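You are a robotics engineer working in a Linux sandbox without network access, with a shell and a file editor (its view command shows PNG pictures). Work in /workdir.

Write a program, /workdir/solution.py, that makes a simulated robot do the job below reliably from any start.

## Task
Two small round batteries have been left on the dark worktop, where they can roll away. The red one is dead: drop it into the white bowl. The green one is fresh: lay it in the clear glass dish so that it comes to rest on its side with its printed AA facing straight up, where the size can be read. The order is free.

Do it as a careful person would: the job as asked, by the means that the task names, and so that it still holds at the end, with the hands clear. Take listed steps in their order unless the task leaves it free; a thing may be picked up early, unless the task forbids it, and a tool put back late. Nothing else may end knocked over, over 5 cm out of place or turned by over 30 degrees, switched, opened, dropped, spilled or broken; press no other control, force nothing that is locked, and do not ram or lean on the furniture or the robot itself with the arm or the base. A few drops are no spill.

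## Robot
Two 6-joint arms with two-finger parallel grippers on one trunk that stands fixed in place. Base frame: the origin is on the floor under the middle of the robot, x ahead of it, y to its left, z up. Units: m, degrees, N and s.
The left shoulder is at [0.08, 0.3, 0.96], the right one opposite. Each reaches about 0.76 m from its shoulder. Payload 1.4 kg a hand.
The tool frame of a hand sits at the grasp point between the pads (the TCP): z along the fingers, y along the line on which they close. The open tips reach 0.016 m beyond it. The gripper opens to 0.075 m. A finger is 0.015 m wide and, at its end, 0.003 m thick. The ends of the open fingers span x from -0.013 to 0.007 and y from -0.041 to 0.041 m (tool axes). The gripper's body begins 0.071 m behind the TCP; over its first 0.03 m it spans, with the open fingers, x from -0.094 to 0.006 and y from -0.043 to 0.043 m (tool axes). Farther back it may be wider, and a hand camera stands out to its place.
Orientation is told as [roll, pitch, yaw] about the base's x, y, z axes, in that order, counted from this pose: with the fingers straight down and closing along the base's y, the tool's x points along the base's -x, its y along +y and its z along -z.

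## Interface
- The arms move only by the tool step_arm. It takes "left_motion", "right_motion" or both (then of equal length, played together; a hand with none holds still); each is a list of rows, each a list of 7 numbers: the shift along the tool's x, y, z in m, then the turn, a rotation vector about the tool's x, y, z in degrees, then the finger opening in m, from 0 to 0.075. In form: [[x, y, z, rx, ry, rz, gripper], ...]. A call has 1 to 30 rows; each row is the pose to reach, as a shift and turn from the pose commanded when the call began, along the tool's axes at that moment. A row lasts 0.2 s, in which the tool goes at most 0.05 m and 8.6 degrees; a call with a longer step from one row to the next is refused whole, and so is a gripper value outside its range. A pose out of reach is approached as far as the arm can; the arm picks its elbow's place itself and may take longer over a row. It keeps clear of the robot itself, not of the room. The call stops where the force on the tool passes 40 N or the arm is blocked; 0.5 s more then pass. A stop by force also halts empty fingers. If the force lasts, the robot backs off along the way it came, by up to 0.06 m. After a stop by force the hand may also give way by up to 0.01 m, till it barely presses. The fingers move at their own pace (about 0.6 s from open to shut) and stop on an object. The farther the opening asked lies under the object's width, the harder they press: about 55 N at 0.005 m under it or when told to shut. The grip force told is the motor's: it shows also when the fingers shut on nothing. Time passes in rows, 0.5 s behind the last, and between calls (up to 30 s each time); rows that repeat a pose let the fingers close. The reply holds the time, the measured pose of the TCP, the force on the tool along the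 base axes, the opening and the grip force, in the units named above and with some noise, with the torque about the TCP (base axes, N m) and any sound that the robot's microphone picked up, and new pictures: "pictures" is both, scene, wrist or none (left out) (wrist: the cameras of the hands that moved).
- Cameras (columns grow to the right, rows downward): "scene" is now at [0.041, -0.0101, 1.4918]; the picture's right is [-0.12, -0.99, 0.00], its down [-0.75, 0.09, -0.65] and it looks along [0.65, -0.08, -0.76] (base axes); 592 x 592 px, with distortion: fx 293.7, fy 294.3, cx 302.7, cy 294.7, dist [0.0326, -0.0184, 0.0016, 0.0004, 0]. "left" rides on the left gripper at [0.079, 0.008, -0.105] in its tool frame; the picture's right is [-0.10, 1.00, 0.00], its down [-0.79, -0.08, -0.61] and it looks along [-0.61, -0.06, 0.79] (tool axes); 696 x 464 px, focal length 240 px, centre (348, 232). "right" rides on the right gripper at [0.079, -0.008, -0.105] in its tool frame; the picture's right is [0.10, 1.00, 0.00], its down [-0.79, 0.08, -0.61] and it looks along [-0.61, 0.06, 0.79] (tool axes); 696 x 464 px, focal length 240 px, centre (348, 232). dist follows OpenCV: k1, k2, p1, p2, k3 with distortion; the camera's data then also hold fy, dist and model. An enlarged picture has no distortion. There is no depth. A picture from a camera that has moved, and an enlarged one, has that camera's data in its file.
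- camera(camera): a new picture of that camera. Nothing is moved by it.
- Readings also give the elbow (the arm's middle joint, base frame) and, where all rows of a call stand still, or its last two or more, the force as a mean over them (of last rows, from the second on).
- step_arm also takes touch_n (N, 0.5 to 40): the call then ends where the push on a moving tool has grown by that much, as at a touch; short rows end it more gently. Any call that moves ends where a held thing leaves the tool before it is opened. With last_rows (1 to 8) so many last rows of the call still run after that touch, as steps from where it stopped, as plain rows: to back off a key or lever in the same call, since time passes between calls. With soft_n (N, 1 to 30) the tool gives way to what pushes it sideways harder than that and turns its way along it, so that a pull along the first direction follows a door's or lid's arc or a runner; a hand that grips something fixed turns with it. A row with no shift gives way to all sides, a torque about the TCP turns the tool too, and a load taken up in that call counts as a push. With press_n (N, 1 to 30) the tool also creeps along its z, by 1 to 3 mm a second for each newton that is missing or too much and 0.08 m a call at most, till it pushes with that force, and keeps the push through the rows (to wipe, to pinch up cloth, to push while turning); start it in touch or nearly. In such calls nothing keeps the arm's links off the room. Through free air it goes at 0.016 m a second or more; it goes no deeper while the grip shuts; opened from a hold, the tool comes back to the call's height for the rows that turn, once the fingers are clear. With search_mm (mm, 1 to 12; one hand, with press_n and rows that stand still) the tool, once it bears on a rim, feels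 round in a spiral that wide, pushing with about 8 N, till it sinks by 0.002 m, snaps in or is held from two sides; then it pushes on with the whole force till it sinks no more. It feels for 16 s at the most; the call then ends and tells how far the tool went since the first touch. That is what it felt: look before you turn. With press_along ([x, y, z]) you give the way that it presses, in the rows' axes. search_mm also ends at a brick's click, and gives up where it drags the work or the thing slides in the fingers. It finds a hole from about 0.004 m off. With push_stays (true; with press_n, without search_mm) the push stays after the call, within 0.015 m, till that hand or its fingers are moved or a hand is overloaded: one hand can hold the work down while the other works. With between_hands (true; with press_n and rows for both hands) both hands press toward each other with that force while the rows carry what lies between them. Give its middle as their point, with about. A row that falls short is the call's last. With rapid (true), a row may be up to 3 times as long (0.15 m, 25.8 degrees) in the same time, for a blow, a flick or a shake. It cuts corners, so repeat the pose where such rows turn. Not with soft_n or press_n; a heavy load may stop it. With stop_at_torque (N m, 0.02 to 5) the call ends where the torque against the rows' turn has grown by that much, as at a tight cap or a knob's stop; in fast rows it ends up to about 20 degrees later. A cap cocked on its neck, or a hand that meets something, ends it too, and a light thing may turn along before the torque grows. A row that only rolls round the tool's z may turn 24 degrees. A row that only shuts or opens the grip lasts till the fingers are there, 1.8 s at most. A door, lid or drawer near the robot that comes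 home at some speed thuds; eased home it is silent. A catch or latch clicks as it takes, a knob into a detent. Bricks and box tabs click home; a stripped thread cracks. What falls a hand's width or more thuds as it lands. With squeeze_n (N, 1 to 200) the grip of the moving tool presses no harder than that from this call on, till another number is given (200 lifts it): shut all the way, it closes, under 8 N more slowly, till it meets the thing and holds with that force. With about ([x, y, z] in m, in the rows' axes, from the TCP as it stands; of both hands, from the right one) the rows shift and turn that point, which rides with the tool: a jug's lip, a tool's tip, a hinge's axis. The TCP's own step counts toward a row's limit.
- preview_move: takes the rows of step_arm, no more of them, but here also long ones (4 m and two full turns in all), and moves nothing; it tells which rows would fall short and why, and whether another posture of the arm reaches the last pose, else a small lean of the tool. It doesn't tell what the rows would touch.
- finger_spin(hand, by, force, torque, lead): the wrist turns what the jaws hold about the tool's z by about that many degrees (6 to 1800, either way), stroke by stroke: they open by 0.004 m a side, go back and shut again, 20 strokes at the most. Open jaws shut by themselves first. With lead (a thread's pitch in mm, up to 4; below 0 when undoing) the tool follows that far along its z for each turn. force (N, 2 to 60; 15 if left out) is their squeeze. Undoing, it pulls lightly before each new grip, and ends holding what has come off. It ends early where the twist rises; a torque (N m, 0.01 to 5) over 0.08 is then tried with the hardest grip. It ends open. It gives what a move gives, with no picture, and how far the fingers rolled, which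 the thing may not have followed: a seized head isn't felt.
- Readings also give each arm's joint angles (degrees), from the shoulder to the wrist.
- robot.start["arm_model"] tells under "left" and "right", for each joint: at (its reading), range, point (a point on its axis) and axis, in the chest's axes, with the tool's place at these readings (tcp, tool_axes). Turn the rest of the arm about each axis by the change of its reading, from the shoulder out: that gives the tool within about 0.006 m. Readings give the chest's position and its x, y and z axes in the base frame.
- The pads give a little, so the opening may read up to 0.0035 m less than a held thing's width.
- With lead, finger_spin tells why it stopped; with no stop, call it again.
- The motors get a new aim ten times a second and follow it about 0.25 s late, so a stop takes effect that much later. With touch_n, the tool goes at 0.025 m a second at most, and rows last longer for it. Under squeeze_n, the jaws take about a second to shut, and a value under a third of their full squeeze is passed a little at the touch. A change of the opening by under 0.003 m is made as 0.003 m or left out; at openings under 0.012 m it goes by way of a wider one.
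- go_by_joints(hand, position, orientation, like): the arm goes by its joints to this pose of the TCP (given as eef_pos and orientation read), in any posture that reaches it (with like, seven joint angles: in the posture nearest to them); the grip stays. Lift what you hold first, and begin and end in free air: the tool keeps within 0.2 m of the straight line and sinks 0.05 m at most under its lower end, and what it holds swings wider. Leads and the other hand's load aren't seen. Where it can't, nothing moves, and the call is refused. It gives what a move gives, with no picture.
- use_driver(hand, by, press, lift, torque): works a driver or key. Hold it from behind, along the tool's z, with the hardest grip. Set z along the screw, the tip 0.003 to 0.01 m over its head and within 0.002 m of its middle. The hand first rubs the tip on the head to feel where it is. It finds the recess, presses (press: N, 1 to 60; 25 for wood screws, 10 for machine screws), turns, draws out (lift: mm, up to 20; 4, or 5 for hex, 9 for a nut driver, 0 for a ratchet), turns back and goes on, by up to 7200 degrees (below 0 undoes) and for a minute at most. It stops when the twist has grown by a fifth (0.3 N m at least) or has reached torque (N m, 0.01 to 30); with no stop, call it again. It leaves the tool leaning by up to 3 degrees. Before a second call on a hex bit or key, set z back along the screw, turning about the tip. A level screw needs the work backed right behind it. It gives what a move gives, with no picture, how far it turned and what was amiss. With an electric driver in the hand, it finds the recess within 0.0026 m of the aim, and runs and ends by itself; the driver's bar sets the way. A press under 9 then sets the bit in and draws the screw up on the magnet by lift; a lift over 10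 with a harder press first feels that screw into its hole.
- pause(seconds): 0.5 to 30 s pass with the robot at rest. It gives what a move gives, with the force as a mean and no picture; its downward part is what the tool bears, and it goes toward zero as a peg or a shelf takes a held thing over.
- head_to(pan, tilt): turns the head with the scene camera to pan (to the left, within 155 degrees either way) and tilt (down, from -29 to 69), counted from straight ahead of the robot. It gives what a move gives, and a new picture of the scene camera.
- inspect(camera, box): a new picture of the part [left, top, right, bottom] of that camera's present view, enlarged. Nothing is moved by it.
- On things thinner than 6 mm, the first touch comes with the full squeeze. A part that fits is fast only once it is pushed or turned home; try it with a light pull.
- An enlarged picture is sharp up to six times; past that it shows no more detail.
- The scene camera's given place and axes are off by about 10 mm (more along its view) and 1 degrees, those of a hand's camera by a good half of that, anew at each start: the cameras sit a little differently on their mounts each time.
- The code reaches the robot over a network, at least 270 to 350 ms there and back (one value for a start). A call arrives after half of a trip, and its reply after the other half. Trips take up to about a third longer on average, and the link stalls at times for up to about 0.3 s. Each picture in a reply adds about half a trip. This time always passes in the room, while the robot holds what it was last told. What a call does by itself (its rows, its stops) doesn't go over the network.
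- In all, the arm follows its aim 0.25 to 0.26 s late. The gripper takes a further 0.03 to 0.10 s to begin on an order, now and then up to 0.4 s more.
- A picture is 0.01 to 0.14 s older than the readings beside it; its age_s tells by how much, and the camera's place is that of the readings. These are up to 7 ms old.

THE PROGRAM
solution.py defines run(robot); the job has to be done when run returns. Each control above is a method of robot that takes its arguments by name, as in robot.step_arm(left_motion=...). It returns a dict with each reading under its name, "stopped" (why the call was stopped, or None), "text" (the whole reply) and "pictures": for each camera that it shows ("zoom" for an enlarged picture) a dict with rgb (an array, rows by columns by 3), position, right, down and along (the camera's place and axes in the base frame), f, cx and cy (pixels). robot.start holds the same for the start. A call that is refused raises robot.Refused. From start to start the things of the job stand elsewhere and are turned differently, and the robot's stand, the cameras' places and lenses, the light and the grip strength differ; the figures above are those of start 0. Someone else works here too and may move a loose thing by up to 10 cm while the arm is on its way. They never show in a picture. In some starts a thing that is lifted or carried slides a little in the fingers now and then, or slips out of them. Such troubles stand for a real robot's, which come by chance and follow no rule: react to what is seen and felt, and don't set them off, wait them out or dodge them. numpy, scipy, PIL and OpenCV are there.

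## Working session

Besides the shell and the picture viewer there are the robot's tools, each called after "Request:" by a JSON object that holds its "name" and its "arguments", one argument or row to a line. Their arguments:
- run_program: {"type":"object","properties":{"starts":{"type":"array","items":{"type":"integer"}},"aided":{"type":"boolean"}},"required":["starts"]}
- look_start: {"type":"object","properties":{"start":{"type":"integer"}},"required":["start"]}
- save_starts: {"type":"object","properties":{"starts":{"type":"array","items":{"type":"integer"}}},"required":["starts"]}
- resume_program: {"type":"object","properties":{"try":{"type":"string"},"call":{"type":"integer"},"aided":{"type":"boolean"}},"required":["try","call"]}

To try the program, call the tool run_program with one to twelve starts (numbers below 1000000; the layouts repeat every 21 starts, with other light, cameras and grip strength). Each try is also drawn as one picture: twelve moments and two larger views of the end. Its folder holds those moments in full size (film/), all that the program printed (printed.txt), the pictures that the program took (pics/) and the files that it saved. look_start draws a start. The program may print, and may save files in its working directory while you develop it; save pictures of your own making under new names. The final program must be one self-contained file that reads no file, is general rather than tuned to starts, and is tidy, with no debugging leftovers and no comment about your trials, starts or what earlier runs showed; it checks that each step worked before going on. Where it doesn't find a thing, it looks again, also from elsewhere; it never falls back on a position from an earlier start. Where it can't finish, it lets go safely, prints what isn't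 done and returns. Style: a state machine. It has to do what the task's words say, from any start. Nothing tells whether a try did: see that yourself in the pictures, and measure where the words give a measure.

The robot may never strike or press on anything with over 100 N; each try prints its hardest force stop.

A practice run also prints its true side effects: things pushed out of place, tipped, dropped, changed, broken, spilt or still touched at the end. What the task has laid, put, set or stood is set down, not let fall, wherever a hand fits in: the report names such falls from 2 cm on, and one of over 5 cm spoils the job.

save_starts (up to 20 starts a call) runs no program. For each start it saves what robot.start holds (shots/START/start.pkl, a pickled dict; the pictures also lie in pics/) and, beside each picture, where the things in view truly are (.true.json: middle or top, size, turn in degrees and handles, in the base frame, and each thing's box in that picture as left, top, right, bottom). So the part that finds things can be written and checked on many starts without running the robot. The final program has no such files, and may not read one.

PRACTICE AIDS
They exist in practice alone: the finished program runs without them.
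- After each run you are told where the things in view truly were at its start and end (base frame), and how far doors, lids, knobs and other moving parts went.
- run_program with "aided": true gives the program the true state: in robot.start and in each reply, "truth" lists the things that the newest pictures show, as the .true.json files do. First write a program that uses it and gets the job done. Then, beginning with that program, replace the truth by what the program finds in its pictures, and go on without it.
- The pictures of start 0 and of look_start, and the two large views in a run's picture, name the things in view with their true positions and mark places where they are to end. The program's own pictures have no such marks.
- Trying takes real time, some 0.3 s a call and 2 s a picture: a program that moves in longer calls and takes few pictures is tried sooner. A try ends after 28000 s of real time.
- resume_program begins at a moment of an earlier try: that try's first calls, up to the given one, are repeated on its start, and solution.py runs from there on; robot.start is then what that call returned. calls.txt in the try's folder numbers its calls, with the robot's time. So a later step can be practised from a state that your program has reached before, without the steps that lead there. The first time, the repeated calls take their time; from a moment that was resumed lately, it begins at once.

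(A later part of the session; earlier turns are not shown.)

```bash
cd /workdir; cat dev/p7_job.py
```

```text
# ---------------------------------------------------------------- the job

HEAD_POSES = ((0, 52), (15, 48), (-15, 48), (0, 60))
CALIBRATION_POSES = ((10, 75), (-10, 80), (28, 80), (0, 90), (-25, 70))    # inward yaw and tilt of the hand
LOOKOUTS = ((0.46, 0.3), (0.46, 0.1), (0.54, 0.2))                          # ahead and to the hand's own side
MOST_PLANS, MOST_TROUBLES = 44, 6


class State(Enum):
    PREPARE = auto()
    SURVEY = auto()
    SEARCH = auto()
    PLAN = auto()
    APPROACH = auto()
    GRASP = auto()
    CARRY = auto()
    BACK_OFF = auto()
    RELEASE = auto()
    WITHDRAW = auto()
    FINISH = auto()
    END = auto()


class Job:
    """The state machine: each state is the method of that name and returns the next state."""

    def __init__(self, robot):
        self.robot, self.head, self.scene = robot, Head(robot), Scene()
        self.hands = [Hand(robot, name) for name in SIDE]
        self.head_poses = list(HEAD_POSES)
        self.surveyed = {}          # the batteries as the head last saw them
        self.legible = False        # whether the green one's print was read, not just presumed
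        self.cross_check = None     # a colour, and the gap between the head's and the hand's sighting of it
        self.failed = []            # grasps that came to nothing
        self.plans = self.searches = self.cross_checks = self.setbacks = self.troubles = 0
        self.colour = self.planner = self.chosen = self.hand = self.held = self.origin = self.place = None
        self.slant = 0.0            # how far from level the readings put a battery that lies level

    def run(self):
        state = State.PREPARE
        while state is not State.END:
            if VERBOSE: print("==", state.name, self.colour); report(self)  # DEV
            try:
                state = getattr(self, state.name.lower())()
            except (self.robot.Refused, ArithmeticError, IndexError, ValueError, cv2.error) as trouble:
                print(f"Trouble in state {state.name}: {trouble}")
                traceback.print_exc(file=sys.stdout); note("TROUBLE", state.name, trouble)  # DEV
                state = self.after_trouble(state)
        if not self.done("red"):
            print("Not done: the red battery was not seen lying in the white bowl.")
        if not self.done("green"):
            print("Not done: the green battery was not seen lying in the glass dish with its AA up.")

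    def after_trouble(self, state):
        self.troubles += 1
        if state is State.FINISH:
            return State.END
        if self.troubles > MOST_TROUBLES:
            return State.FINISH
        return State.BACK_OFF if self.held else State.WITHDRAW

    # ------------------------------------------------------------ states

    def prepare(self):
        for hand in self.hands:
            hand.rise(WORKTOP + 0.13)
            self.calibrate(hand)
            self.park(hand)
        return State.SURVEY

    def survey(self):
        scene = self.scene
        view = self.head.turn(*self.head_poses[0])
        if not scene.located():
            self.head.calibrate(scene.vessels.values())
        bare, scene.inland = bare_worktop(view)
        for vessel in scene.vessels.values():
            vessel.centre = vessel.find(view)
        earlier = self.surveyed
        self.surveyed = {colour: self.find_battery(self.head, view, colour) for colour in scene.batteries}
        if self.cross_check:
            self.compare_sightings(earlier)
        scene.batteries = dict(self.surveyed)
        if not scene.located():
            return State.SEARCH
        scene.map_clutter(view, bare)
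        return State.PLAN if all(scene.batteries.values()) else State.SEARCH

    def search(self):
        """Looks for what the head missed: with the hands' cameras from above, then with the head turned."""
        self.searches += 1
        batteries, located = self.scene.batteries, self.scene.located()
        for hand in self.hands if located else ():
            for ahead, aside in LOOKOUTS:
                if not all(batteries.values()):
                    point = np.array([ahead, SIDE[hand.name] * aside, WORKTOP + 0.16])
                    hand.travel(point, hand_axes(bearing(point - hand.reach.base), 10))
                    view = hand.look()
                    for colour in batteries:
                        batteries[colour] = batteries[colour] or self.find_battery(hand, view, colour)
            self.park(hand)
        if located and all(batteries.values()):
            return State.PLAN
        self.head_poses.append(self.head_poses.pop(0))
        if self.searches < len(HEAD_POSES):
            return State.SURVEY
        return State.PLAN if located else State.FINISH

    def plan(self):
        self.plans += 1
        for colour, battery in self.scene.batteries.items():
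            if battery and not self.done(colour) and self.plans <= MOST_PLANS:
                self.colour, self.planner = colour, Planner(self.scene, self.hands, colour)
                self.chosen = self.planner.best_grasp(battery, self.failed)
                if self.chosen:
                    if self.hand and self.hand is not self.chosen.hand:
                        self.park(self.hand)
                    self.hand = self.chosen.hand
                    return State.APPROACH
        return State.FINISH

    def approach(self):
        """Hovers over the battery and makes sure that it and the vessels are where the plan has them."""
        hand, expected = self.hand, self.scene.batteries[self.colour]
        hand.opening = self.chosen.opening
        if not hand.follow(self.planner.path(hand, *self.grasp_pose(expected, 0.075), 0.085)):
            return self.fail()
        if self.vessel_moved():
            return State.WITHDRAW
        battery, _ = self.sight(expected, 0.6, 0.25)
        if not battery:
            return self.fail()
        battery = self.on_floor(battery)
        gap = (expected.centre - battery.centre) * [1, 1, 0]
        if np.linalg.norm(gap) < 0.013:
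            self.align_hand(gap)
            battery.centre = battery.centre + gap
            rolled = self.colour == "green" and abs(wrap(battery.roll() - expected.roll())) > 12
            return State.PLAN if rolled or battery.axis @ expected.axis < 0.98 else State.GRASP
        if expected is self.surveyed[self.colour] and self.cross_checks < 12:
            self.cross_check = self.colour, gap
            self.cross_checks += 1
            return State.WITHDRAW
        return State.PLAN

    def grasp(self):
        """Goes down in stages, guided by the hand's camera, shuts the fingers and checks what they hold."""
        hand, battery = self.hand, self.scene.batteries[self.colour]
        for stage, lift in enumerate((0.035, 0.012, 0.004, 0.0005, 0.0005)):
            target, axes = self.grasp_pose(battery, lift)
            if stage > 2 and np.linalg.norm(target - hand.point) < 0.0015:
                break
            if not hand.settle(target, axes, 0.001 + lift / 6, 3) or hand.point[2] > target[2] + 0.006 + lift / 2:
                return self.fail()
            seen, quality = self.track(battery, 0.002)
            shifted = seen and (np.linalg.norm(seen.centre - battery.centre) > 0.012 or seen.axis @ battery.axis < 0.95)
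            if shifted or (lift > 0.01 and quality < 0.3):
                return self.fail()
            battery = seen or battery
            if VERBOSE: print("  in tool", np.round(hand.axes.T @ (battery.centre - hand.point) * 1000, 1), seen is not None)  # DEV
        battery = self.on_floor(battery)
        yaw, tilt, self.slant = hand_angles(hand.axes)
        self.shut()
        if self.chosen.bank: note("BANKED", self.colour, hand.name, np.round(self.chosen[1:4]), hand.width); self.track(battery)  # DEV
        if not self.holding():
            hand.grip(self.chosen.opening)
            return self.fail()
        self.held = as_held(battery, hand.axes, self.chosen.opening)
        self.origin = self.place = Place(battery.centre, hand_axes(yaw, tilt, self.chosen.bank))
        self.setbacks = 0
        return State.CARRY

    def carry(self):
        """Goes in short legs; after each, checks the hold and the vessels and chooses the place anew.

        A battery that sits at the fingertips is put down as soon as can be, to be taken afresh.
        """
        hand = self.hand
        hand.rise(hand.point[2] + 0.015)
        for leg in range(12):
            if not self.holding():
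                note("LOST in carry")  # DEV
                return State.WITHDRAW
            if self.chosen.opening == WIDE:
                self.sight_held()
            loose = self.held.centre[2] - PINCH[2] > 0.005
            if loose: note("loose", np.round((self.held.centre - PINCH) * 1000, 1))  # DEV
            if loose and leg == 0:
                self.place = self.origin
                return State.RELEASE
            haste = 20.0 if loose or self.chosen.bank else 0.5
            self.place, cost = self.planner.best_place(hand, self.held, hand.point, haste)
            if cost >= HOPELESS:
                break
            if VERBOSE: print("  place", self.place.point, np.round(hand_angles(self.place.axes), 1), round(cost, 2), "roll", round(roll_of(self.place.axes @ self.held.axis, self.place.axes @ self.held.face), 1))  # DEV
            swing = wrap(hand_angles(self.place.axes) - hand_angles(hand.axes))[:2]
            if np.linalg.norm((self.place.point - hand.point)[:2]) < 0.012 and np.abs(swing).max() < 10:
                return State.RELEASE
            path = self.planner.path(hand, *self.place, 0.03, self.held.spine() - PINCH)
            hand.rise(path[0][0][2] - 0.015)
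            hand.follow(path if len(path) < 13 else path[:8], stride=0.02)
            if self.vessel_moved():
                self.planner = Planner(self.scene, self.hands, self.colour)
        return State.BACK_OFF

    def back_off(self):
        """Returns to above where the battery was taken: to look at the vessels afresh, or at last to put it back."""
        self.setbacks += 1
        note("BACK_OFF")  # DEV
        self.hand.rise(WORKTOP + 0.085)
        self.hand.travel(np.r_[self.origin.point[:2], WORKTOP + 0.085], self.origin.axes)
        if self.setbacks > 2:
            self.place = self.origin
            return State.RELEASE
        self.vessel_moved()
        self.planner = Planner(self.scene, self.hands, self.colour)
        return State.CARRY

    def release(self):
        """Lowers the battery till it lies on the floor (in the bowl, till just above it) and lets go.

        A grasp that ends with the battery lying much as it lay before counts as failed.
        """
        hand, (point, axes) = self.hand, self.place
        if self.chosen.opening == WIDE:
            axes = turn(np.cross(axes[:, 1], UP), self.slant) @ axes
        point = point + max(0.0, self.held.centre[2] - PINCH[2] - 0.002) * UP
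        if hand.point[2] > point[2] + 0.03:
            hand.step_to(point + 0.024 * UP, axes)
        if self.scene.vessels["red"].holds(point):
            arrived = hand.settle(point, axes, 0.004, 3) and hand.point[2] < point[2] + 0.01
        else:
            hand.step_to(point + 0.012 * UP, axes)
            arrived = self.touch_down(point[2])
        if not self.holding():
            note("LOST in release")  # DEV
            return State.WITHDRAW
        if not arrived and self.place is not self.origin:
            return State.BACK_OFF
        self.scene.batteries[self.colour] = self.carried()
        if VERBOSE and self.colour == "green": self.track(self.carried()); report(self)  # DEV
        hand.grip(hand.width + 0.014)
        if VERBOSE and self.colour == "green": self.track(self.carried()); report(self)  # DEV
        turned = Rotation.from_matrix(self.place.axes @ self.origin.axes.T).magnitude()
        if np.linalg.norm(self.place.point - self.origin.point) < 0.025 and np.degrees(turned) < 10:
            return self.fail()
        self.failed.clear()
        return State.WITHDRAW

    def withdraw(self):
        self.held, self.legible = None, False
        for hand in self.hands:
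            self.park(hand)
        return State.SURVEY

    def finish(self):
        """Sets down what is still held and clears the hands."""
        if self.held:
            self.touch_down(self.scene.level(self.hand.point))
            self.hand.grip(self.hand.width + 0.014)
        for hand in self.hands:
            self.park(hand)
        return State.END

    # ------------------------------------------------------------ checks

    def done(self, colour):
        battery = self.scene.batteries[colour]
        if not battery or not self.scene.vessels[colour].holds(battery.centre):
            return False
        return colour == "red" or (self.legible and abs(battery.roll()) < TOLERANCE)

    def fail(self):
        note("FAIL", self.colour, sys._getframe(1).f_code.co_name, sys._getframe(1).f_lineno)  # DEV
        self.failed.append(self.chosen)
        return State.WITHDRAW

    def holding(self):
        size = 2 * HALF_LENGTH if self.chosen.opening == WIDE else 2 * RADIUS
        return abs(self.hand.width - size) < 0.006

    def vessel_moved(self):
        view, moved = self.head.look(), False
        for vessel in self.scene.vessels.values():
            centre = vessel.find(view, within=0.13)
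            if centre is not None and np.linalg.norm(centre - vessel.centre) > 0.012:
                note("MOVED", vessel.name, vessel.centre, centre)  # DEV
                vessel.centre, moved = centre, True
        return moved

    # ------------------------------------------------------------ looking

    def calibrate(self, hand):
        """Holds the fingertips up before the wall, at another spot if they do not stand out from it."""
        side, sightings = SIDE[hand.name], []
        for yaw, tilt in CALIBRATION_POSES:
            hand.travel(np.array([0.42, side * 0.25, WORKTOP + 0.245]), hand_axes(-side * yaw, tilt))
            sightings.append(hand.sight_fingertips())
            if VERBOSE: print("  calibrate", hand.name, sightings[-1][0] * 1000, sightings[-1][1])  # DEV
            if sightings[-1][1] > 0.72:
                break
        hand.camera_error = max(sightings, key=lambda sighting: sighting[1])[0]

    def find_battery(self, camera, view, colour):
        """Enlarges each patch of the colour on the worktop, and the battery's last place, till it shows."""
        scene, last = self.scene, self.scene.batteries[colour]
        places = [view.on_level(np.argwhere(blob).mean(0)[::-1], WORKTOP + RADIUS)
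                  for blob in colour_blobs(view, colour, 1)]
        places = [place for place in places
                  if abs(place[1]) < 0.55 and place[0] < 0.8 and scene.inland[cells(place)] > 0]
        for place in places[:4] + ([last.centre] if last else []):
            zoom = camera.look(place)
            if colour == "red" and self.red_in_bowl(zoom):
                centre = scene.vessels["red"].centre
                return Battery(np.r_[centre, scene.level(centre)], heading(0.0), UP)
            near = Battery(place, last.axis if last else heading(0.0))
            battery, quality = sight_battery(zoom, colour, near, scene.level(place))
            if quality > 0.6:
                return self.with_face(zoom, colour, battery, last)
        return None

    def red_in_bowl(self, view):
        bowl = self.scene.vessels["red"]
        for blob in colour_blobs(view, "red", 3)[:3] if bowl.centre is not None else ():
            at_rim = view.on_level(np.argwhere(blob).mean(0)[::-1], WORKTOP + bowl.height)
            area = blob.sum() * (np.linalg.norm(at_rim - view.position) / view.f[0]) ** 2
            if area > 3e-5 and np.linalg.norm(at_rim[:2] - bowl.centre) < bowl.radius + 0.002:
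                return True
        return False

    def sight(self, expected, least_quality, trust, leeway=np.inf):
        """The battery as the hand's camera sees it (None if the fit is poorer than asked), and that quality.

        Its distance is the least sure part of a fit, so it is bent to keep the height within `leeway` of the expected.
        """
        view = self.hand.look(expected.centre)
        battery, quality = sight_battery(view, self.colour, expected, trust=trust)
        if quality <= least_quality:
            return None, quality
        self.with_face(view, self.colour, battery, expected)
        height = np.clip(battery.centre[2], expected.centre[2] - leeway, expected.centre[2] + leeway)
        if height != battery.centre[2]:
            battery.centre = view.on_level(view.project(battery.centre), height)
        return battery, quality

    def track(self, expected, leeway=np.inf):
        """A sighting from close by, where the ends are known and glass or fingers may spoil the outline."""
        return self.sight(expected, 0.7, 10.0, leeway)

    def with_face(self, view, colour, battery, last):
        """Reads where the AA faces; if no print shows, what was last believed stands where it may be true."""
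        battery.face = UP
        if colour == "green":
            battery.face, self.legible = read_label(view, battery)
            if not self.legible and last and last.axis @ battery.axis > 0.9 and last.face @ battery.face > 0.3:
                battery.face = last.face
            if VERBOSE: print("     roll", round(battery.roll(), 1), self.legible)  # DEV
        return battery

    def sight_held(self):
        """Measures how a battery sits between the fingers; only a grasp by the ends leaves its outline in view."""
        hand = self.hand
        battery, _ = self.track(self.carried())
        if battery and np.linalg.norm(battery.centre - hand.point) < 0.025:
            self.held = Battery(hand.axes.T @ (battery.centre - hand.position),
                                hand.axes.T @ battery.axis, hand.axes.T @ battery.face)
            if VERBOSE: print("  held", np.round((self.held.centre - PINCH) * 1000, 1), self.held.axis, np.round(np.degrees(np.arctan2(self.held.face[0], -self.held.face[2])), 1))  # DEV

    def carried(self):
        position, axes, held = self.hand.position, self.hand.axes, self.held
        return Battery(position + axes @ held.centre, axes @ held.axis, axes @ held.face)

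    def compare_sightings(self, earlier):
        """If a battery lay still while head and hand saw it in different places, the gap is the readings' error."""
        (colour, gap), self.cross_check = self.cross_check, None
        before, now = earlier[colour], self.surveyed[colour]
        if now and np.linalg.norm(now.centre - before.centre) < 0.004:
            self.align_hand(gap)

    def align_hand(self, gap):
        """Most of such a gap is the head's, so it also serves for a hand that has not yet measured its own."""
        for hand in self.hands:
            if hand is self.hand or not hand.aligned:
                hand.shift_readings(gap)
        self.hand.aligned = True
        if VERBOSE: print("  offset", self.hand.name, self.hand.offset)  # DEV

    def on_floor(self, battery):
        """Corrects the hand's height reading, so that this lying battery is at its floor's level."""
        shift = (self.scene.level(battery.centre) - battery.centre[2]) * UP
        self.hand.shift_readings(shift)
        self.scene.batteries[self.colour] = Battery(battery.centre + shift, battery.axis, battery.face)
        if VERBOSE: print("  offset", self.hand.name, self.hand.offset)  # DEV
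        return self.scene.batteries[self.colour]

    # ------------------------------------------------------------ moving

    def grasp_pose(self, battery, lift):
        """The point and tool axes `lift` above the chosen grasp; the way down is square to the closing line."""
        grasp = self.chosen
        axes = hand_axes(bearing(battery.axis) + grasp.turn, grasp.tilt, grasp.bank)
        upward = UP - axes[2, 1] * axes[:, 1]
        if grasp.opening == WIDE:
            axes = turn_between(axes[:, 1], battery.axis * np.sign(battery.axis @ axes[:, 1])) @ axes
        return battery.centre + (lift + headroom(grasp)) * upward / upward[2], axes

    def shut(self):
        """Shuts the fingers. A banked hand sinks as they narrow, so that its lower fingertip stays on the floor."""
        hand = self.hand
        if self.chosen.bank:
            for opening in np.linspace(hand.opening, 2 * RADIUS + 0.003, 4):
                hand.opening = opening
                hand.nudge(-0.004 * UP, stride=0.002)
        else:
            hand.steady()
        hand.grip(0.0, squeeze_n=7 if self.chosen.bank else 15)
        hand.grip(0.0)

    def touch_down(self, level):
        """Sinks in small steps till the hand stalls. If that is near `level`, stops pressing and returns True."""
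        hand, stalls = self.hand, 0
        for _ in range(20 + int((hand.point[2] - level) / 0.0025)):
            if not self.holding():
                return False
            height = hand.point[2]
            moving = hand.nudge(-0.0025 * UP)
            stalls = stalls + 1 if height - hand.point[2] < 0.0007 else 0
            if not moving or stalls >= (2 if hand.point[2] < level + 0.005 else 5):
                break
        if VERBOSE: print("  touched at", round((hand.point[2] - level) * 1000, 1), stalls)  # DEV
        if hand.point[2] > level + 0.02 or not self.holding():
            return False
        hand.unload()
        return True

    def park(self, hand):
        side = SIDE[hand.name]
        point = np.array([0.27, side * 0.46, WORKTOP + 0.195])
        if np.linalg.norm(hand.point - point) > 0.04:
            hand.rise(WORKTOP + 0.12)
            hand.opening = WIDE
            hand.travel(point, hand_axes(side * 40, 25))


def run(robot):
    Job(robot).run()
```

```bash
cd /workdir; ls runs/027_start425 | head; wc -l runs/027_start425/calls.txt; cut -c1-110 runs/027_start425/calls.txt | awk 'NR<=400' | grep -n -E "head_to|go_by|stop" | head -60; cat runs/027_start425/printed.txt | head
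```

```text
calls.txt
film
film.png
pics
printed.txt
solution.py
490 runs/027_start425/calls.txt
9:9 26.2 s head_to
17:17 56.7 s head_to
53:53 124.1 s head_to
82:82 181.4 s go_by_joints
84:84 189.0 s head_to
111:111 246.0 s go_by_joints
113:113 253.1 s head_to
121:121 281.9 s head_to
129:129 305.4 s head_to
137:137 329.7 s head_to
145:145 353.9 s head_to
153:153 376.9 s head_to
161:161 400.1 s head_to
169:169 424.5 s head_to
177:177 447.9 s head_to
185:185 471.2 s head_to
193:193 494.1 s head_to
231:231 566.3 s head_to
256:256 624.0 s go_by_joints
258:258 632.0 s head_to
302:302 744.8 s head_to
348:348 840.6 s head_to
387:387 916.2 s head_to
```

```bash
cd /workdir; cat dev/debug.py; cat dev/p5_arm.py
```

```text
# DEV harness
import sys, traceback, time
VERBOSE = True
NOTES = []
FORCE_BANK = 0
FORCED = (35, 28)
np.set_printoptions(precision=3, suppress=True, linewidth=250)
def note(*a):
    print('NOTE', *a); NOTES.append(' '.join(map(str, a)))
class Spy:
    def __init__(s, r): s.r = r; s.start = r.start; s.Refused = r.Refused; s.truth = r.start.get('truth'); s.n = 0
    def __getattr__(s, n):
        def f(**k):
            o = getattr(s.r, n)(**k); s.n += 1
            if o.get('truth'): s.truth = o['truth']
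            if n in ('camera', 'inspect', 'head_to'): print('     #', s.n, n, k.get('camera'))
            if 'sound' in o.get('text', '').lower() or 'heard' in o.get('text', '').lower(): print('     SOUND', [l for l in o['text'].splitlines() if 'sound' in l.lower() or 'heard' in l.lower()])
            return o
        return f
MODEL = {'left': {'at': [0.28, 4.83, 0.0, 87.4, 87.1, 90.49, -0.25], 'range': [[-148.0, 173.0], [-88.0, 118.0], [0.0, 0.0], [2.0, 175.0], [-88.0, 88.0], [2.0, 178.0], [-118.0, 118.0]], 'point': [[0.06, 0.3, -0.0409], [0.08, 0.2999, 0.0], [0.08, 0.2999, 0.0], [0.1022, 0.2998, 0.2631], [0.3494, 0.2986, 0.3135], [0.3897, 0.2984, 0.24], [0.3507, 0.2989, 0.2042]], 'axis': [[0.0, 0.0, -1.0], [0.0049, 1.0, 0.0], [0.0, 0.0, 0.0], [0.0049, 1.0, 0.0], [0.0049, 1.0, 0.0], [0.9999, -0.0049, 0.0117], [-0.0118, -0.0086, 0.9999]], 'slides': [False, False, False, False, False, False, False], 'tcp': [0.3082, 0.3004, 0.0727], 'tool_axes': [[-0.9999, 0.0093, -0.0117], [0.0092, 0.9999, 0.0087], [0.0118, 0.0086, -0.9999]]}, 'right': {'at': [-36.23, 1.47, 0.0, 90.87, 87.72, 89.64, -35.81], 'range': [[-148.0, 173.0], [-88.0, 118.0], [0.0, 0.0], [2.0, 175.0], [-88.0, 88.0], [2.0, 178.0], [-118.0, 118.0]], 'point': [[0.06, -0.3, -0.0409], [0.0761, -0.3118, 0.0], [0.0761, -0.3118, 0.0], [0.0816, -0.3158, 0.2639], [0.2811, -0.4619, 0.3139], [0.3129, -0.4852, 0.2398], [0.2811, -0.4617, 0.2046]], 'axis': [[0.0, 0.0, 1.0], [0.591, 0.8067, 0.0], [0.0, 0.0, 0.0], [0.591, 0.8067, 0.0], [0.591, 0.8067, 0.0], [-0.8067, 0.591, 0.001], [0.003, 0.0057, -1.0]], 'slides': [False, False, False, False, False, False, False], 'tcp': [0.2375, -0.4606, 0.0734], 'tool_axes': [[-1.0, 0.0073, -0.0029], [0.0072, 1.0, 0.0057], [0.003, 0.0057, -1.0]]}}
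def report(job):
    for t in job.robot.truth or []:
        if t['name'] == 'aa battery': print('      truth', t['centre'], t['yaw'], 'tilt', t['tilt'], t['foot_top_z'])
        if t['name'] in ('glass dish', 'white breakfast bowl') and 'centre' in t: print('      tv', t['name'], t['centre'])
_run = run
def run(robot):
    out = sys.stdout; sys.stdout = open('log.txt', 'w', buffering=1)
    try:
        spy = Spy(robot)
        if 'left' not in (robot.start.get('pictures') or {}) or 'right' not in robot.start['pictures']:
            pics = {n: robot.camera(camera=n)['pictures'][n] for n in SIDE}
            spy.start = {'arm_model': MODEL, 'chest position': [0, 0, 0.96], **robot.start, **robot.pause(seconds=0.5), 'pictures': pics}
        job = Job(spy); job.run()
        g = job.scene.batteries['green']
        print('calls', job.robot.n, 'plans', job.plans, 'done', job.done('red'), job.done('green'), 'roll', g and round(float(g.roll()), 1), NOTES, file=out)
    except Exception: traceback.print_exc(file=out)
    sys.stdout.close(); sys.stdout = out


# ---------------------------------------------------------------- arms, hands and cameras

PINCH = np.array([0.002, 0.0, 0.0118])  # where a battery's axis goes: on the pads, the tips within its girth
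WIDE, NARROW, SLIM = 0.068, 0.036, 0.022    # openings: for the ends, across the barrel, and the same beside a wall
FRICTION = np.array([0.15, 0.6, 0.4, 0.55, 0.4, 0.3])   # degrees by which the joints trail their command


class Reach:
    """Closed-form kinematics of an arm: base yaw, three pitch joints, wrist yaw and wrist roll."""

    def __init__(self, model, chest):
        used = [k for k, axis in enumerate(model["axis"]) if np.linalg.norm(axis) > 0.5]
        axis, point = np.array(model["axis"])[used], np.array(model["point"])[used] + chest
        tcp, tool = np.array(model["tcp"]) + chest, np.array(model["tool_axes"]).T
        self.model = axis, point, np.array(model["at"])[used], tcp, tool
        self.limits = np.array(model["range"])[used]
        self.base = point[0] * [1, 1, 0]
        wrist = point[4] + axis[4] * ((point[5] - point[4]) @ axis[4])
        self.wrist = tool.T @ (wrist - tcp)
        outward = np.cross(axis[1], UP)
        chain = np.array([complex(p[2], (p - self.base) @ outward) for p in (*point[1:4], wrist)])
        self.shoulder, self.links = chain[0], np.abs(np.diff(chain))
        self.signs = np.sign([axis[0][2], 1, 1, 1, axis[4] @ outward, axis[5] @ tool[:, 2]])
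        self.zero = np.zeros(6)
        self.zero = np.array(model["at"])[used] - self.joints(tcp, tool)

    def pose(self, joints):
        axis, point, at, position, axes = self.model
        for k in range(5, -1, -1):
            rotation = turn(axis[k], joints[k] - at[k])
            position, axes = point[k] + rotation @ (position - point[k]), rotation @ axes
        return position, axes

    def plane(self, position, axes):
        """The wrist's place, and the level directions along and across the plane of the arm."""
        wrist = position + axes @ self.wrist - self.base
        outward = unit(wrist * [1, 1, 0])
        return wrist, outward, np.cross(UP, outward)

    def joints(self, position, axes):
        wrist, outward, across = self.plane(position, axes)
        x, y, z = np.moveaxis((axes * across[..., None]).sum(-2), -1, 0)
        last = axes[..., 2, 2] + 1j * (axes[..., 2] * outward).sum(-1)
        last = last / np.abs(last)
        span = wrist[..., 2] + 1j * (wrist * outward).sum(-1) - self.links[2] * last - self.shoulder
        upper, lower = self.links[:2]
        elbow = np.arccos(np.clip((np.abs(span) ** 2 - upper ** 2 - lower ** 2) / (2 * upper * lower), -1, 1))
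        shoulder = np.angle(span / (upper + lower * np.exp(1j * elbow)))
        angles = [np.arctan2(outward[..., 1], outward[..., 0]), shoulder, elbow,
                  np.angle(last * np.exp(-1j * (shoulder + elbow))), np.arcsin(np.clip(z, -1, 1)), np.arctan2(x, y)]
        return np.degrees(np.stack(angles, -1)) * self.signs + self.zero

    def margin(self, point, axes):
        """Degrees to the nearest joint limit with PINCH at the point; a nearly straight elbow counts as one."""
        joints = self.joints(point - axes @ PINCH, axes)
        to_limits = np.minimum(joints - self.limits[:, 0], self.limits[:, 1] - joints).min(-1)
        return np.minimum(to_limits, (joints[..., 2] - self.zero[2] - 10) / 2)

    def lean_in(self, point, axes, spare=4.5):
        """The tool pose with PINCH at the point, leaned in the arm's plane no more than reaching it takes."""
        leans = np.outer(np.arange(0, 60, 0.5), [1, -1]).ravel()
        leaned = Rotation.from_rotvec(np.outer(leans, -self.plane(point, axes)[2]), degrees=True).as_matrix() @ axes
        margins = self.margin(point, leaned)
        axes = leaned[np.argmax(margins >= min(spare, margins.max()))]
        return point - axes @ PINCH, axes

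    def off_radial(self, point, yaw):
        return wrap(yaw - bearing(point - self.base))


class Hand:
    """One arm with its gripper and camera. Points are places for PINCH; poses are those of the tool."""

    def __init__(self, robot, name):
        self.robot, self.name = robot, name
        self.offset = np.zeros(3)               # added to the readings, so that they agree with the head camera
        self.aligned = False                    # whether that offset comes from this hand's own sighting
        self.read(robot.start)
        self.aim = self.position, self.axes     # the pose last commanded
        self.adrift = False                     # whether a stop has left that pose in doubt
        self.shift_readings(np.zeros(3))
        self.play = np.zeros(6)                 # how far each joint's command has taken up its friction, -1 to 1
        self.opening = WIDE
        self.camera = View(robot.start["pictures"][name])
        self.camera.position = self.axes.T @ (self.camera.position - self.position)
        self.camera.axes = self.camera.axes @ self.axes
        self.camera_error = np.zeros(3)

    def read(self, reply):
        self.position = np.array(reply[self.name + "_eef_pos"]) + self.offset
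        angles = reply[self.name + "_orientation"]
        self.axes = Rotation.from_euler("xyz", angles, degrees=True).as_matrix() @ FINGERS_DOWN
        self.width, self.posture = reply[self.name + "_grip_width"], reply[self.name + "_joint angles"]

    def shift_readings(self, shift):
        self.offset, self.position = self.offset + shift, self.position + shift
        self.aim = self.aim[0] + shift, self.aim[1]
        self.reach = Reach(self.robot.start["arm_model"][self.name], self.robot.start["chest position"] + self.offset)

    @property
    def point(self):
        return self.position + self.axes @ PINCH

    @property
    def resting(self):
        """Whether the command lies so far under the hand that the hand must be resting on something."""
        return self.position[2] - self.aim[0][2] > 0.011

    def lag(self):
        return self.reach.joints(*self.aim) - self.reach.joints(self.position, self.axes)

    def send(self, poses, **options):
        """Plays poses as rows. Returns False if the arm was stopped or fell short."""
        for first in range(0, len(poses), 30):
            chunk, (origin, frame) = poses[first:first + 30], self.aim
            rows = [[*(frame.T @ (position - origin)).tolist(),
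                     *Rotation.from_matrix(frame.T @ axes).as_rotvec(degrees=True).tolist(), float(self.opening)]
                    for position, axes in chunk]
            reply = self.robot.step_arm(**{self.name + "_motion": rows}, **options)
            self.read(reply)
            if reply["stopped"] or "out of reach" in reply["text"]:
                self.aim, self.play, self.adrift = (self.position, self.axes), np.zeros(6), True
                note("STOP", reply["stopped"], [l[-60:] for l in reply["text"].splitlines() if "reach" in l])  # DEV
                return False
            for change in np.diff([self.reach.joints(*pose) for pose in [self.aim, *chunk]], axis=0):
                self.play = np.clip(self.play + change / FRICTION, -1, 1)
            self.aim = chunk[-1]
        if VERBOSE: print("   ", self.name[0], reply["t"], len(poses), np.round(self.point * 1000, 1), "q", np.round(self.reach.joints(self.position, self.axes), 2), "lag", np.round(self.lag(), 2), "play", np.round(self.play, 1), reply[self.name + "_contact_force"], self.width)  # DEV
        return True

    def follow(self, poses, stride=0.03):
        """Goes through poses in rows of at most `stride` metres."""
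        rows, (start, start_axes) = [], self.aim
        for position, axes in poses:
            twist = Rotation.from_matrix(axes @ start_axes.T).as_rotvec(degrees=True)
            count = int(max(np.linalg.norm(position - start) / stride, np.linalg.norm(twist) / 6.5)) + 1
            for share in np.arange(1, count + 1) / count:
                rows.append((start + share * (position - start),
                             Rotation.from_rotvec(share * twist, degrees=True).as_matrix() @ start_axes))
            start, start_axes = position, axes
        return self.send(rows + rows[-1:])

    def anchor(self):
        """In free air: commands the present pose outright, so that later rows count from a known one."""
        pose, angles = (self.position, self.axes), Rotation.from_matrix(self.axes @ FINGERS_DOWN).as_euler("xyz", True)
        self.adrift = False
        self.read(self.robot.go_by_joints(hand=self.name, position=(self.position - self.offset).tolist(),
                                          orientation=angles.tolist(), like=list(self.posture)))
        self.aim = pose
        if VERBOSE: print("  anchor", np.round(self.point * 1000, 1), np.round(self.lag(), 2))  # DEV

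    def course(self, point, axes):
        """Evenly spaced points and tool axes up to these, turning the way round that the wrist can."""
        start, first, last = self.point, hand_angles(self.axes), hand_angles(axes)
        swing = (self.reach.off_radial(point, last[0]) - self.reach.off_radial(start, first[0])
                 + bearing(point - self.reach.base) - bearing(start - self.reach.base))
        change = np.r_[swing, (last - first)[1:]]
        count = int(max(np.linalg.norm(point - start) / 0.018, np.abs(change).max() / 5)) + 2
        shares = np.linspace(0, 1, count)
        return start + np.outer(shares, point - start), hand_axes(*(first + np.outer(shares, change)).T)

    def travel(self, point, axes):
        return self.follow([self.reach.lean_in(*stop) for stop in zip(*self.course(point, axes))][1:])

    def shift_joints(self, change):
        joints = self.reach.joints(*self.aim)
        (before, axes_before), (after, axes_after) = self.reach.pose(joints), self.reach.pose(joints + change)
        return self.follow([(self.aim[0] + after - before, axes_after @ axes_before.T @ self.aim[1])], stride=0.004)

    def step_to(self, point, axes):
        """A short move from where the hand has truly got to, with the joints' friction made up for."""
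        change = self.reach.joints(*self.reach.lean_in(point, axes, 2.0)) - self.reach.joints(self.position, self.axes)
        return self.shift_joints(change + (np.abs(change) > 0.05) * (np.sign(change) - self.play) * FRICTION)

    def settle(self, point, axes, tolerance, tries):
        """Brings the readings to the point, or as near as what lies under the hand allows. False if it is stopped."""
        for _ in range(tries):
            if not self.step_to(point, axes):
                return False
            if self.resting:
                return self.unload()
            if np.linalg.norm(point - self.point) < tolerance:
                break
        return True

    def steady(self):
        """Takes back the part of the command that friction holds up, so that the joints cannot creep."""
        return self.shift_joints(-self.play * FRICTION)

    def unload(self):
        """Commands the pose that the hand is at, so that it stops pressing on what it touches."""
        return self.shift_joints(-self.lag())

    def nudge(self, shift, stride=0.01):
        return self.follow([(self.aim[0] + shift, self.aim[1])], stride)

    def rise(self, height):
        point, axes = self.aim[0] + self.aim[1] @ PINCH, self.aim[1]
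        lifts = np.arange(0.01, height - point[2] + 0.01, 0.01)
        risen = not len(lifts) or self.follow([self.reach.lean_in(point + lift * UP, axes) for lift in lifts])
        if self.adrift and self.point[2] > WORKTOP + 0.08:
            self.anchor()
        return risen

    def grip(self, opening, **options):
        self.opening = opening
        return self.send([self.aim] * 4, **options)

    def look(self, point=None):
        """The camera's whole picture, or the part around a point, aimed anew if the hand has drifted."""
        if point is None:
            return self.view(self.robot.camera(camera=self.name)["pictures"][self.name])
        for _ in range(3):
            aimed_from = self.position
            pixel = self.camera.project(self.axes.T @ (point - aimed_from) - self.camera_error)
            reply = self.robot.inspect(camera=self.name, box=zoom_box(pixel, self.camera.size, 3))
            view = self.view(reply["pictures"]["zoom"])
            if np.linalg.norm(self.position - aimed_from) < 0.008:
                break
            note("DRIFT", np.round(1000 * (self.position - aimed_from)))  # DEV
        return view

    def view(self, picture):
        """The picture with its camera's corrected place; the hand's pose is read from it as well."""
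        view = View(picture)
        self.axes = view.axes.T @ self.camera.axes
        self.position = view.position + self.offset - self.axes @ self.camera.position
        view.position = view.position + self.offset + self.axes @ self.camera_error
        return view

    def sight_fingertips(self):
        """How far the camera sits from its stated place, judged by the open fingertips, and a score."""
        view = self.look(self.point)
        view.position, view.axes = self.camera.position, self.camera.axes
        return fit_fingertips(view, self.width)


def fit_fingertips(view, width):
    """The camera shift (tool axes) that lays the fingers' known outline on their dark image, and a score."""
    depth = np.array([0.002, 0.004, 0.007, 0.01, 0.014, 0.018, 0.022])
    back = np.stack([0.007 + 0 * depth, 0.0028 + 0.185 * depth, 0.016 - depth], -1)
    depth = np.array([0.011, 0.009, 0.007, 0.005, 0.003])
    pad = np.stack([-0.003 - 0.93 * depth, 0 * depth, 0.016 - depth], -1)
    tip = np.array([[0.007, y, 0.016] for y in (0.0012, 0.0015, 0.0018, 0.0021)])
    points, normals = [], []
    for side in (1, -1):
        middle = view.project(np.array([0.004, side * (width / 2 + 0.001), 0.006]))
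        for edge in (back, pad, tip):
            edge = (edge + [0, width / 2, 0]) * [1, side, 1]
            pixel = view.project(edge)
            normal = unit(pixel[-1] - pixel[0])[::-1] * [1, -1]
            points.append(edge)
            normals.append(np.tile(normal * np.sign(normal @ (pixel.mean(0) - middle)), (len(edge), 1)))
    points, normals = np.vstack(points), np.vstack(normals)
    best = np.zeros(3)
    for step, count, blur in ((0.0011, 19, 2.3), (0.0002, 10, 1.1)):
        rows, columns = slopes(view.rgb, blur)
        shifts = best + step * (np.indices((2 * count + 1,) * 3).reshape(3, -1).T - count)
        pixel = view.project(points - shifts[:, None])
        rise = sample(columns, pixel) * normals[:, 0] + sample(rows, pixel) * normals[:, 1]
        scores = (rise / (np.abs(rise) + 0.04 / blur)).mean(-1)
        best = shifts[scores.argmax()]
    return best, float(scores.max())


class Head:
    """The scene camera."""

    def __init__(self, robot):
        self.robot, self.whole = robot, None
        self.error = 0.0                        # how far ahead of its stated place the camera sits

    def view(self, picture):
        view = View(picture)
        view.position = view.position + self.error * view.axes[2]
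        return view

    def turn(self, pan, tilt):
        self.whole = self.view(self.robot.head_to(pan=pan, tilt=tilt)["pictures"]["scene"])
        return self.whole

    def look(self, point=None):
        if point is None:
            self.whole = self.view(self.robot.camera(camera="scene")["pictures"]["scene"])
            return self.whole
        box = zoom_box(self.whole.project(point), self.whole.size, 6)
        return self.view(self.robot.inspect(camera="scene", box=box)["pictures"]["zoom"])

    def calibrate(self, vessels):
        """Slides the camera along its view to where the vessels, on average, show at their true size."""
        view = self.whole
        scale = np.mean([vessel.size for vessel in vessels if vessel.gauge(view)] or [1.0])
        shift = (1 - 1 / scale) * (WORKTOP - view.position[2]) / view.axes[2, 2]
        view.position, self.error = view.position + shift * view.axes[2], self.error + shift
        for vessel in vessels:
            vessel.size /= scale
```

```bash
cd /workdir; cat dev/p4_vessel.py; sed -n 1,60p dev/p2_battery.py; cat dev/plan_test.py
```

```text
# ---------------------------------------------------------------- seeing the bowl, the dish and the worktop

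CELL = 0.002
AREA = np.stack(np.meshgrid(np.arange(0.18, 0.86, CELL), np.arange(-0.6, 0.6, CELL), indexing="ij"), -1)


def cells(points):
    index = np.rint((points[..., :2] - AREA[0, 0]) / CELL).astype(int)
    return np.clip(index[..., 0], 0, AREA.shape[0] - 1), np.clip(index[..., 1], 0, AREA.shape[1] - 1)


def disc(radius):
    return cv2.getStructuringElement(cv2.MORPH_ELLIPSE, (2 * round(radius / CELL) + 1,) * 2)


def footprint(points, spare):
    """The cells within `spare` of the points' convex hull."""
    corners = cv2.convexHull(np.int32(np.stack(cells(points)[::-1], -1)))
    return cv2.dilate(cv2.fillConvexPoly(np.zeros(AREA.shape[:2], np.uint8), corners, 1), disc(spare)) > 0


def top_view(view, height):
    """The picture laid on a level plane, and which cells it covers."""
    pixel = view.project(np.dstack([AREA, np.full(AREA.shape[:2], height)])).astype(np.float32)
    image = cv2.GaussianBlur(view.rgb, (0, 0), 0.3)
    return cv2.remap(image, pixel, None, cv2.INTER_LINEAR, borderMode=cv2.BORDER_REPLICATE), view.shows(pixel)


def slopes(image, blur):
    return np.gradient(cv2.GaussianBlur(np.log(image.mean(-1) + 5), (0, 0), blur))


def circle_evidence(view, radius, height):
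    """For each cell, how well faint or strong edges line up with a circle around it (0 to 1)."""
    image, seen = top_view(view, height)
    gx, gy = slopes(image, 0.7)
    scale = seen / (gx * gx + gy * gy + 0.012 ** 2)
    reach = int(radius / CELL) + 5
    x, y = np.mgrid[-reach:reach + 1, -reach:reach + 1] * CELL
    ring = np.exp(-0.5 * ((np.hypot(x, y) - radius) / 0.0015) ** 2)
    twice = 2 * np.arctan2(y, x)
    parts = ((gx * gx - gy * gy, np.cos(twice)), (2 * gx * gy, np.sin(twice)))
    return sum(cv2.filter2D(np.float32(part * scale), -1, np.float32(ring * wave / ring.sum()),
                            borderType=cv2.BORDER_CONSTANT) for part, wave in parts)


class Vessel:
    """A round vessel: its wall as (radius, height) from floor to rim, and the circles that show of it."""

    def __init__(self, name, wall, circles, white, least_score):
        self.name, self.wall, self.circles = name, np.array(wall), circles
        self.white, self.least_score = white, least_score
        self.floor, (self.radius, self.height) = wall[0][1], wall[-1]
        self.centre, self.size = None, 1.0

    def holds(self, point):
        return self.centre is not None and np.linalg.norm(point[:2] - self.centre) < self.radius - RADIUS

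    def rim(self):
        return np.r_[self.centre, WORKTOP + self.height] + self.radius * heading(np.arange(0.0, 360.0, 15.0))

    def scores(self, view, size):
        """For each cell, how well the vessel fits there if it shows `size` times as large as it is."""
        score = sum(weight * circle_evidence(view, size * radius, WORKTOP + height)
                    for radius, height, weight in self.circles)
        image, _ = top_view(view, WORKTOP + self.height)
        pale = cv2.blur(np.float32(image.min(-1) > 1.6 * np.percentile(view.rgb.mean(-1), 25)), (45, 45))
        tinted = cv2.blur(np.float32(np.ptp(image, axis=-1) > 0.4 * image.max(-1) + 4), (45, 45))
        return score * (1 - tinted) * np.clip(2 * pale if self.white else 3 - 3 * pale, 0, 1)

    def gauge(self, view):
        """Measures how large the vessel shows. Returns whether it shows at all."""
        score, self.size = max((self.scores(view, size).max(), size) for size in np.arange(0.925, 1.1, 0.015))
        if VERBOSE: print("     gauge", self.name, round(score, 2), round(self.size, 3))  # DEV
        return score > self.least_score

    def find(self, view, within=np.inf):
        """The vessel's middle in this picture, no farther than `within` from its last place, or None."""
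        score = self.scores(view, self.size)
        if self.centre is not None:
            score = score * (np.linalg.norm(AREA - self.centre, axis=-1) < within)
        best = np.unravel_index(score.argmax(), score.shape)
        if VERBOSE: print("     vessel", self.name, AREA[best], round(score[best], 2), "old", None if self.centre is None else round(score[cells(self.centre)], 2))  # DEV
        return AREA[best] if score[best] > self.least_score else None


def bare_worktop(view):
    """The largest plain, dark stretch in the picture, and each cell's distance behind its front edge."""
    image, seen = top_view(view, WORKTOP)
    steep, grey = np.hypot(*slopes(image, 1.5)), cv2.blur(image.mean(-1), (5, 5))
    shade = grey / np.percentile(grey[seen], 35)
    plain = seen & (steep < 3.5 * np.median(steep[np.abs(shade - 1) < 0.2])) & (shade > 0.55) & (shade < 1.8)
    labels = cv2.connectedComponents(cv2.morphologyEx(np.uint8(plain), cv2.MORPH_OPEN, disc(0.008)), connectivity=4)[1]
    bare = labels == 1 + np.bincount(labels.ravel())[1:].argmax()
    columns = np.flatnonzero(bare.any(0))[::5]
    slope, front = stats.siegelslopes(AREA[bare.argmax(0)[columns], 0, 0], AREA[0, columns, 1])
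    return bare, AREA[..., 0] - front - slope * AREA[..., 1]


# ---------------------------------------------------------------- seeing a battery

class Battery:
    """A battery's middle, its axis from plus to minus, and where its AA faces (None if unseen)."""

    def __init__(self, centre, axis, face=None):
        self.centre, self.axis, self.face = centre, axis, face

    def roll(self):
        return roll_of(self.axis, self.face)

    def reversed(self):
        """The battery whose sleeve lies in the same place, but with plus and minus exchanged."""
        return Battery(self.centre + sum(SLEEVE) * self.axis, -self.axis)

    def spine(self):
        return self.centre + np.linspace(-HALF_LENGTH, HALF_LENGTH, 11)[:, None] * self.axis

    def surface(self, eye, along, around):
        """Barrel points; `around` counts in degrees from the side that faces the eye."""
        front = eye - self.centre
        front = unit(front - self.axis * (front @ self.axis))
        along, around = np.broadcast_arrays(along, np.radians(around))
        normal = np.cos(around)[..., None] * front + np.sin(around)[..., None] * np.cross(self.axis, front)
        return self.centre + along[..., None] * self.axis + RADIUS * normal

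    def outline(self, eye, count=14):
        """The border of the coloured sleeve as seen from the eye: two flanks and two arcs."""
        graze = np.degrees(np.arccos(min(0.9, RADIUS / np.linalg.norm(np.cross(eye - self.centre, self.axis)))))
        share = (np.arange(count) + 0.5) / count
        along, around = SLEEVE[0] + share * (SLEEVE[1] - SLEEVE[0]), (2 * share - 1) * graze
        same = np.ones(count)
        return self.surface(eye, np.array([along, same * SLEEVE[1], along[::-1], same * SLEEVE[0]]),
                            np.array([-graze * same, around, graze * same, -around]))


def colourfulness(view, colour):
    red, green, blue = np.moveaxis(view.rgb, -1, 0)
    return green - np.maximum(red, blue) if colour == "green" else red - np.maximum(green, blue)


def colour_blobs(view, colour, join):
    """Masks of the strongly coloured patches, the largest first."""
    strength = cv2.GaussianBlur(colourfulness(view, colour), (0, 0), 0.6)
    share = strength / (cv2.GaussianBlur(view.rgb.max(-1), (0, 0), 0.6) + 10)
    mask = ((strength > 8) & (share > (0.13 if colour == "green" else 0.36))).astype(np.uint8)
    kernel = cv2.getStructuringElement(cv2.MORPH_ELLIPSE, (2 * join + 1,) * 2)
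    count, labels, sizes, _ = cv2.connectedComponentsWithStats(cv2.morphologyEx(mask, cv2.MORPH_CLOSE, kernel))
    order = 1 + np.argsort(-sizes[1:count, cv2.CC_STAT_AREA])
    return [labels == k for k in order[:40] if sizes[k, cv2.CC_STAT_AREA] >= 5]


def moments(polygon):
    m = cv2.moments(np.asarray(polygon, np.float32).reshape(-1, 2))
    area = max(m["m00"], 1e-6)
    spread = np.array([m["mu20"], m["mu11"], m["mu11"], m["mu02"]]) / area ** 2
    return area, np.array([m["m10"], m["m01"]]) / area, spread

import sys
exec(open('/workdir/solution.py').read()); exec(open('/workdir/dev/util.py').read())
class R: pass
import time
VERBOSE=False
for s in (map(int,sys.argv[1:]) if sys.argv[1:] else range(21)):
    st=pickle.load(open(f'/workdir/shots/{s}/start.pkl','rb')); r=R(); r.start=st
    T=json.load(open(glob.glob(f'/workdir/shots/{s}/pics/*scene*.true.json')[0])); T=T if isinstance(T,list) else T['things']
    hands=[Hand(r,n) for n in SIDE]; sc=Scene(); v=View(st['pictures']['scene'])
    bare,sc.inland=bare_worktop(v)
    try:
        sc.vessels['red'].centre=np.array([t for t in T if t['name']=='white breakfast bowl'][0]['centre'][:2])
        sc.vessels['green'].centre=np.array([t for t in T if t['name']=='glass dish' and 'centre' in t][0]['centre'][:2])
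    except IndexError: print(s,'missing'); continue
    for t in T:
        if t['name']=='aa battery':
            l,tp,rr,bt=t['box']; crop=v.rgb[tp:bt+1,l:rr+1]; c='green' if (crop[...,1]-crop[...,0]).max()>(crop[...,0]-crop[...,1]).max() else 'red'
            ax=heading(t['yaw']); sc.batteries[c]=Battery(np.array(t['centre']),ax,turn(ax,43)@UP)
    sc.clutter=(AREA[...,0]>0.70)
    out=[]
    for c in ('red','green'):
        b=sc.batteries[c]
        if b is None: out.append(c+' none'); continue
        t0=time.time(); pl=Planner(sc,hands,c); t1=time.time()-t0
        for it in range(5):
            g=pl.best_grasp(b,[])
            if g is None: out.append(c+' NO GRASP'); break
            ax=hand_axes(bearing(b.axis)+g.turn,g.tilt); held=as_held(b,ax,g.opening)
            p,cost=pl.best_place(g.hand,held,b.centre)
            c0=pl.stance_costs(g.hand,b.centre[None],np.array([bearing(b.axis)+g.turn]),np.array([g.tilt]),g.opening)[0]
            b=Battery(p.point,p.axes@held.axis,p.axes@held.face)
            out.append(f"{c[0]}:{g.hand.name[0]}{'E' if g.opening==WIDE else 'A%d'%(wrap(2*g.turn)/2)} {g.tilt:.0f}({c0:.1f})>{yaw_and_tilt(p.axes)[1]:.0f}{'*' if sc.vessels[c].holds(p.point) else np.round(p.point[:2],2)}r{b.roll():.0f}({cost:.1f})")
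            rl=UPPERMOST+round((b.roll()-UPPERMOST)/(360/14))*360/14; ax=unit(b.axis*[1,1,0]); b=Battery(b.centre,ax,turn(ax,rl)@UP)
            if sc.vessels[c].holds(p.point) and (c=='red' or abs(b.roll())<7): break
        if c=='red': sc.batteries[c]=None
    print(s,len(pl.spots),f'{t1:.1f}s',' | '.join(out))
```

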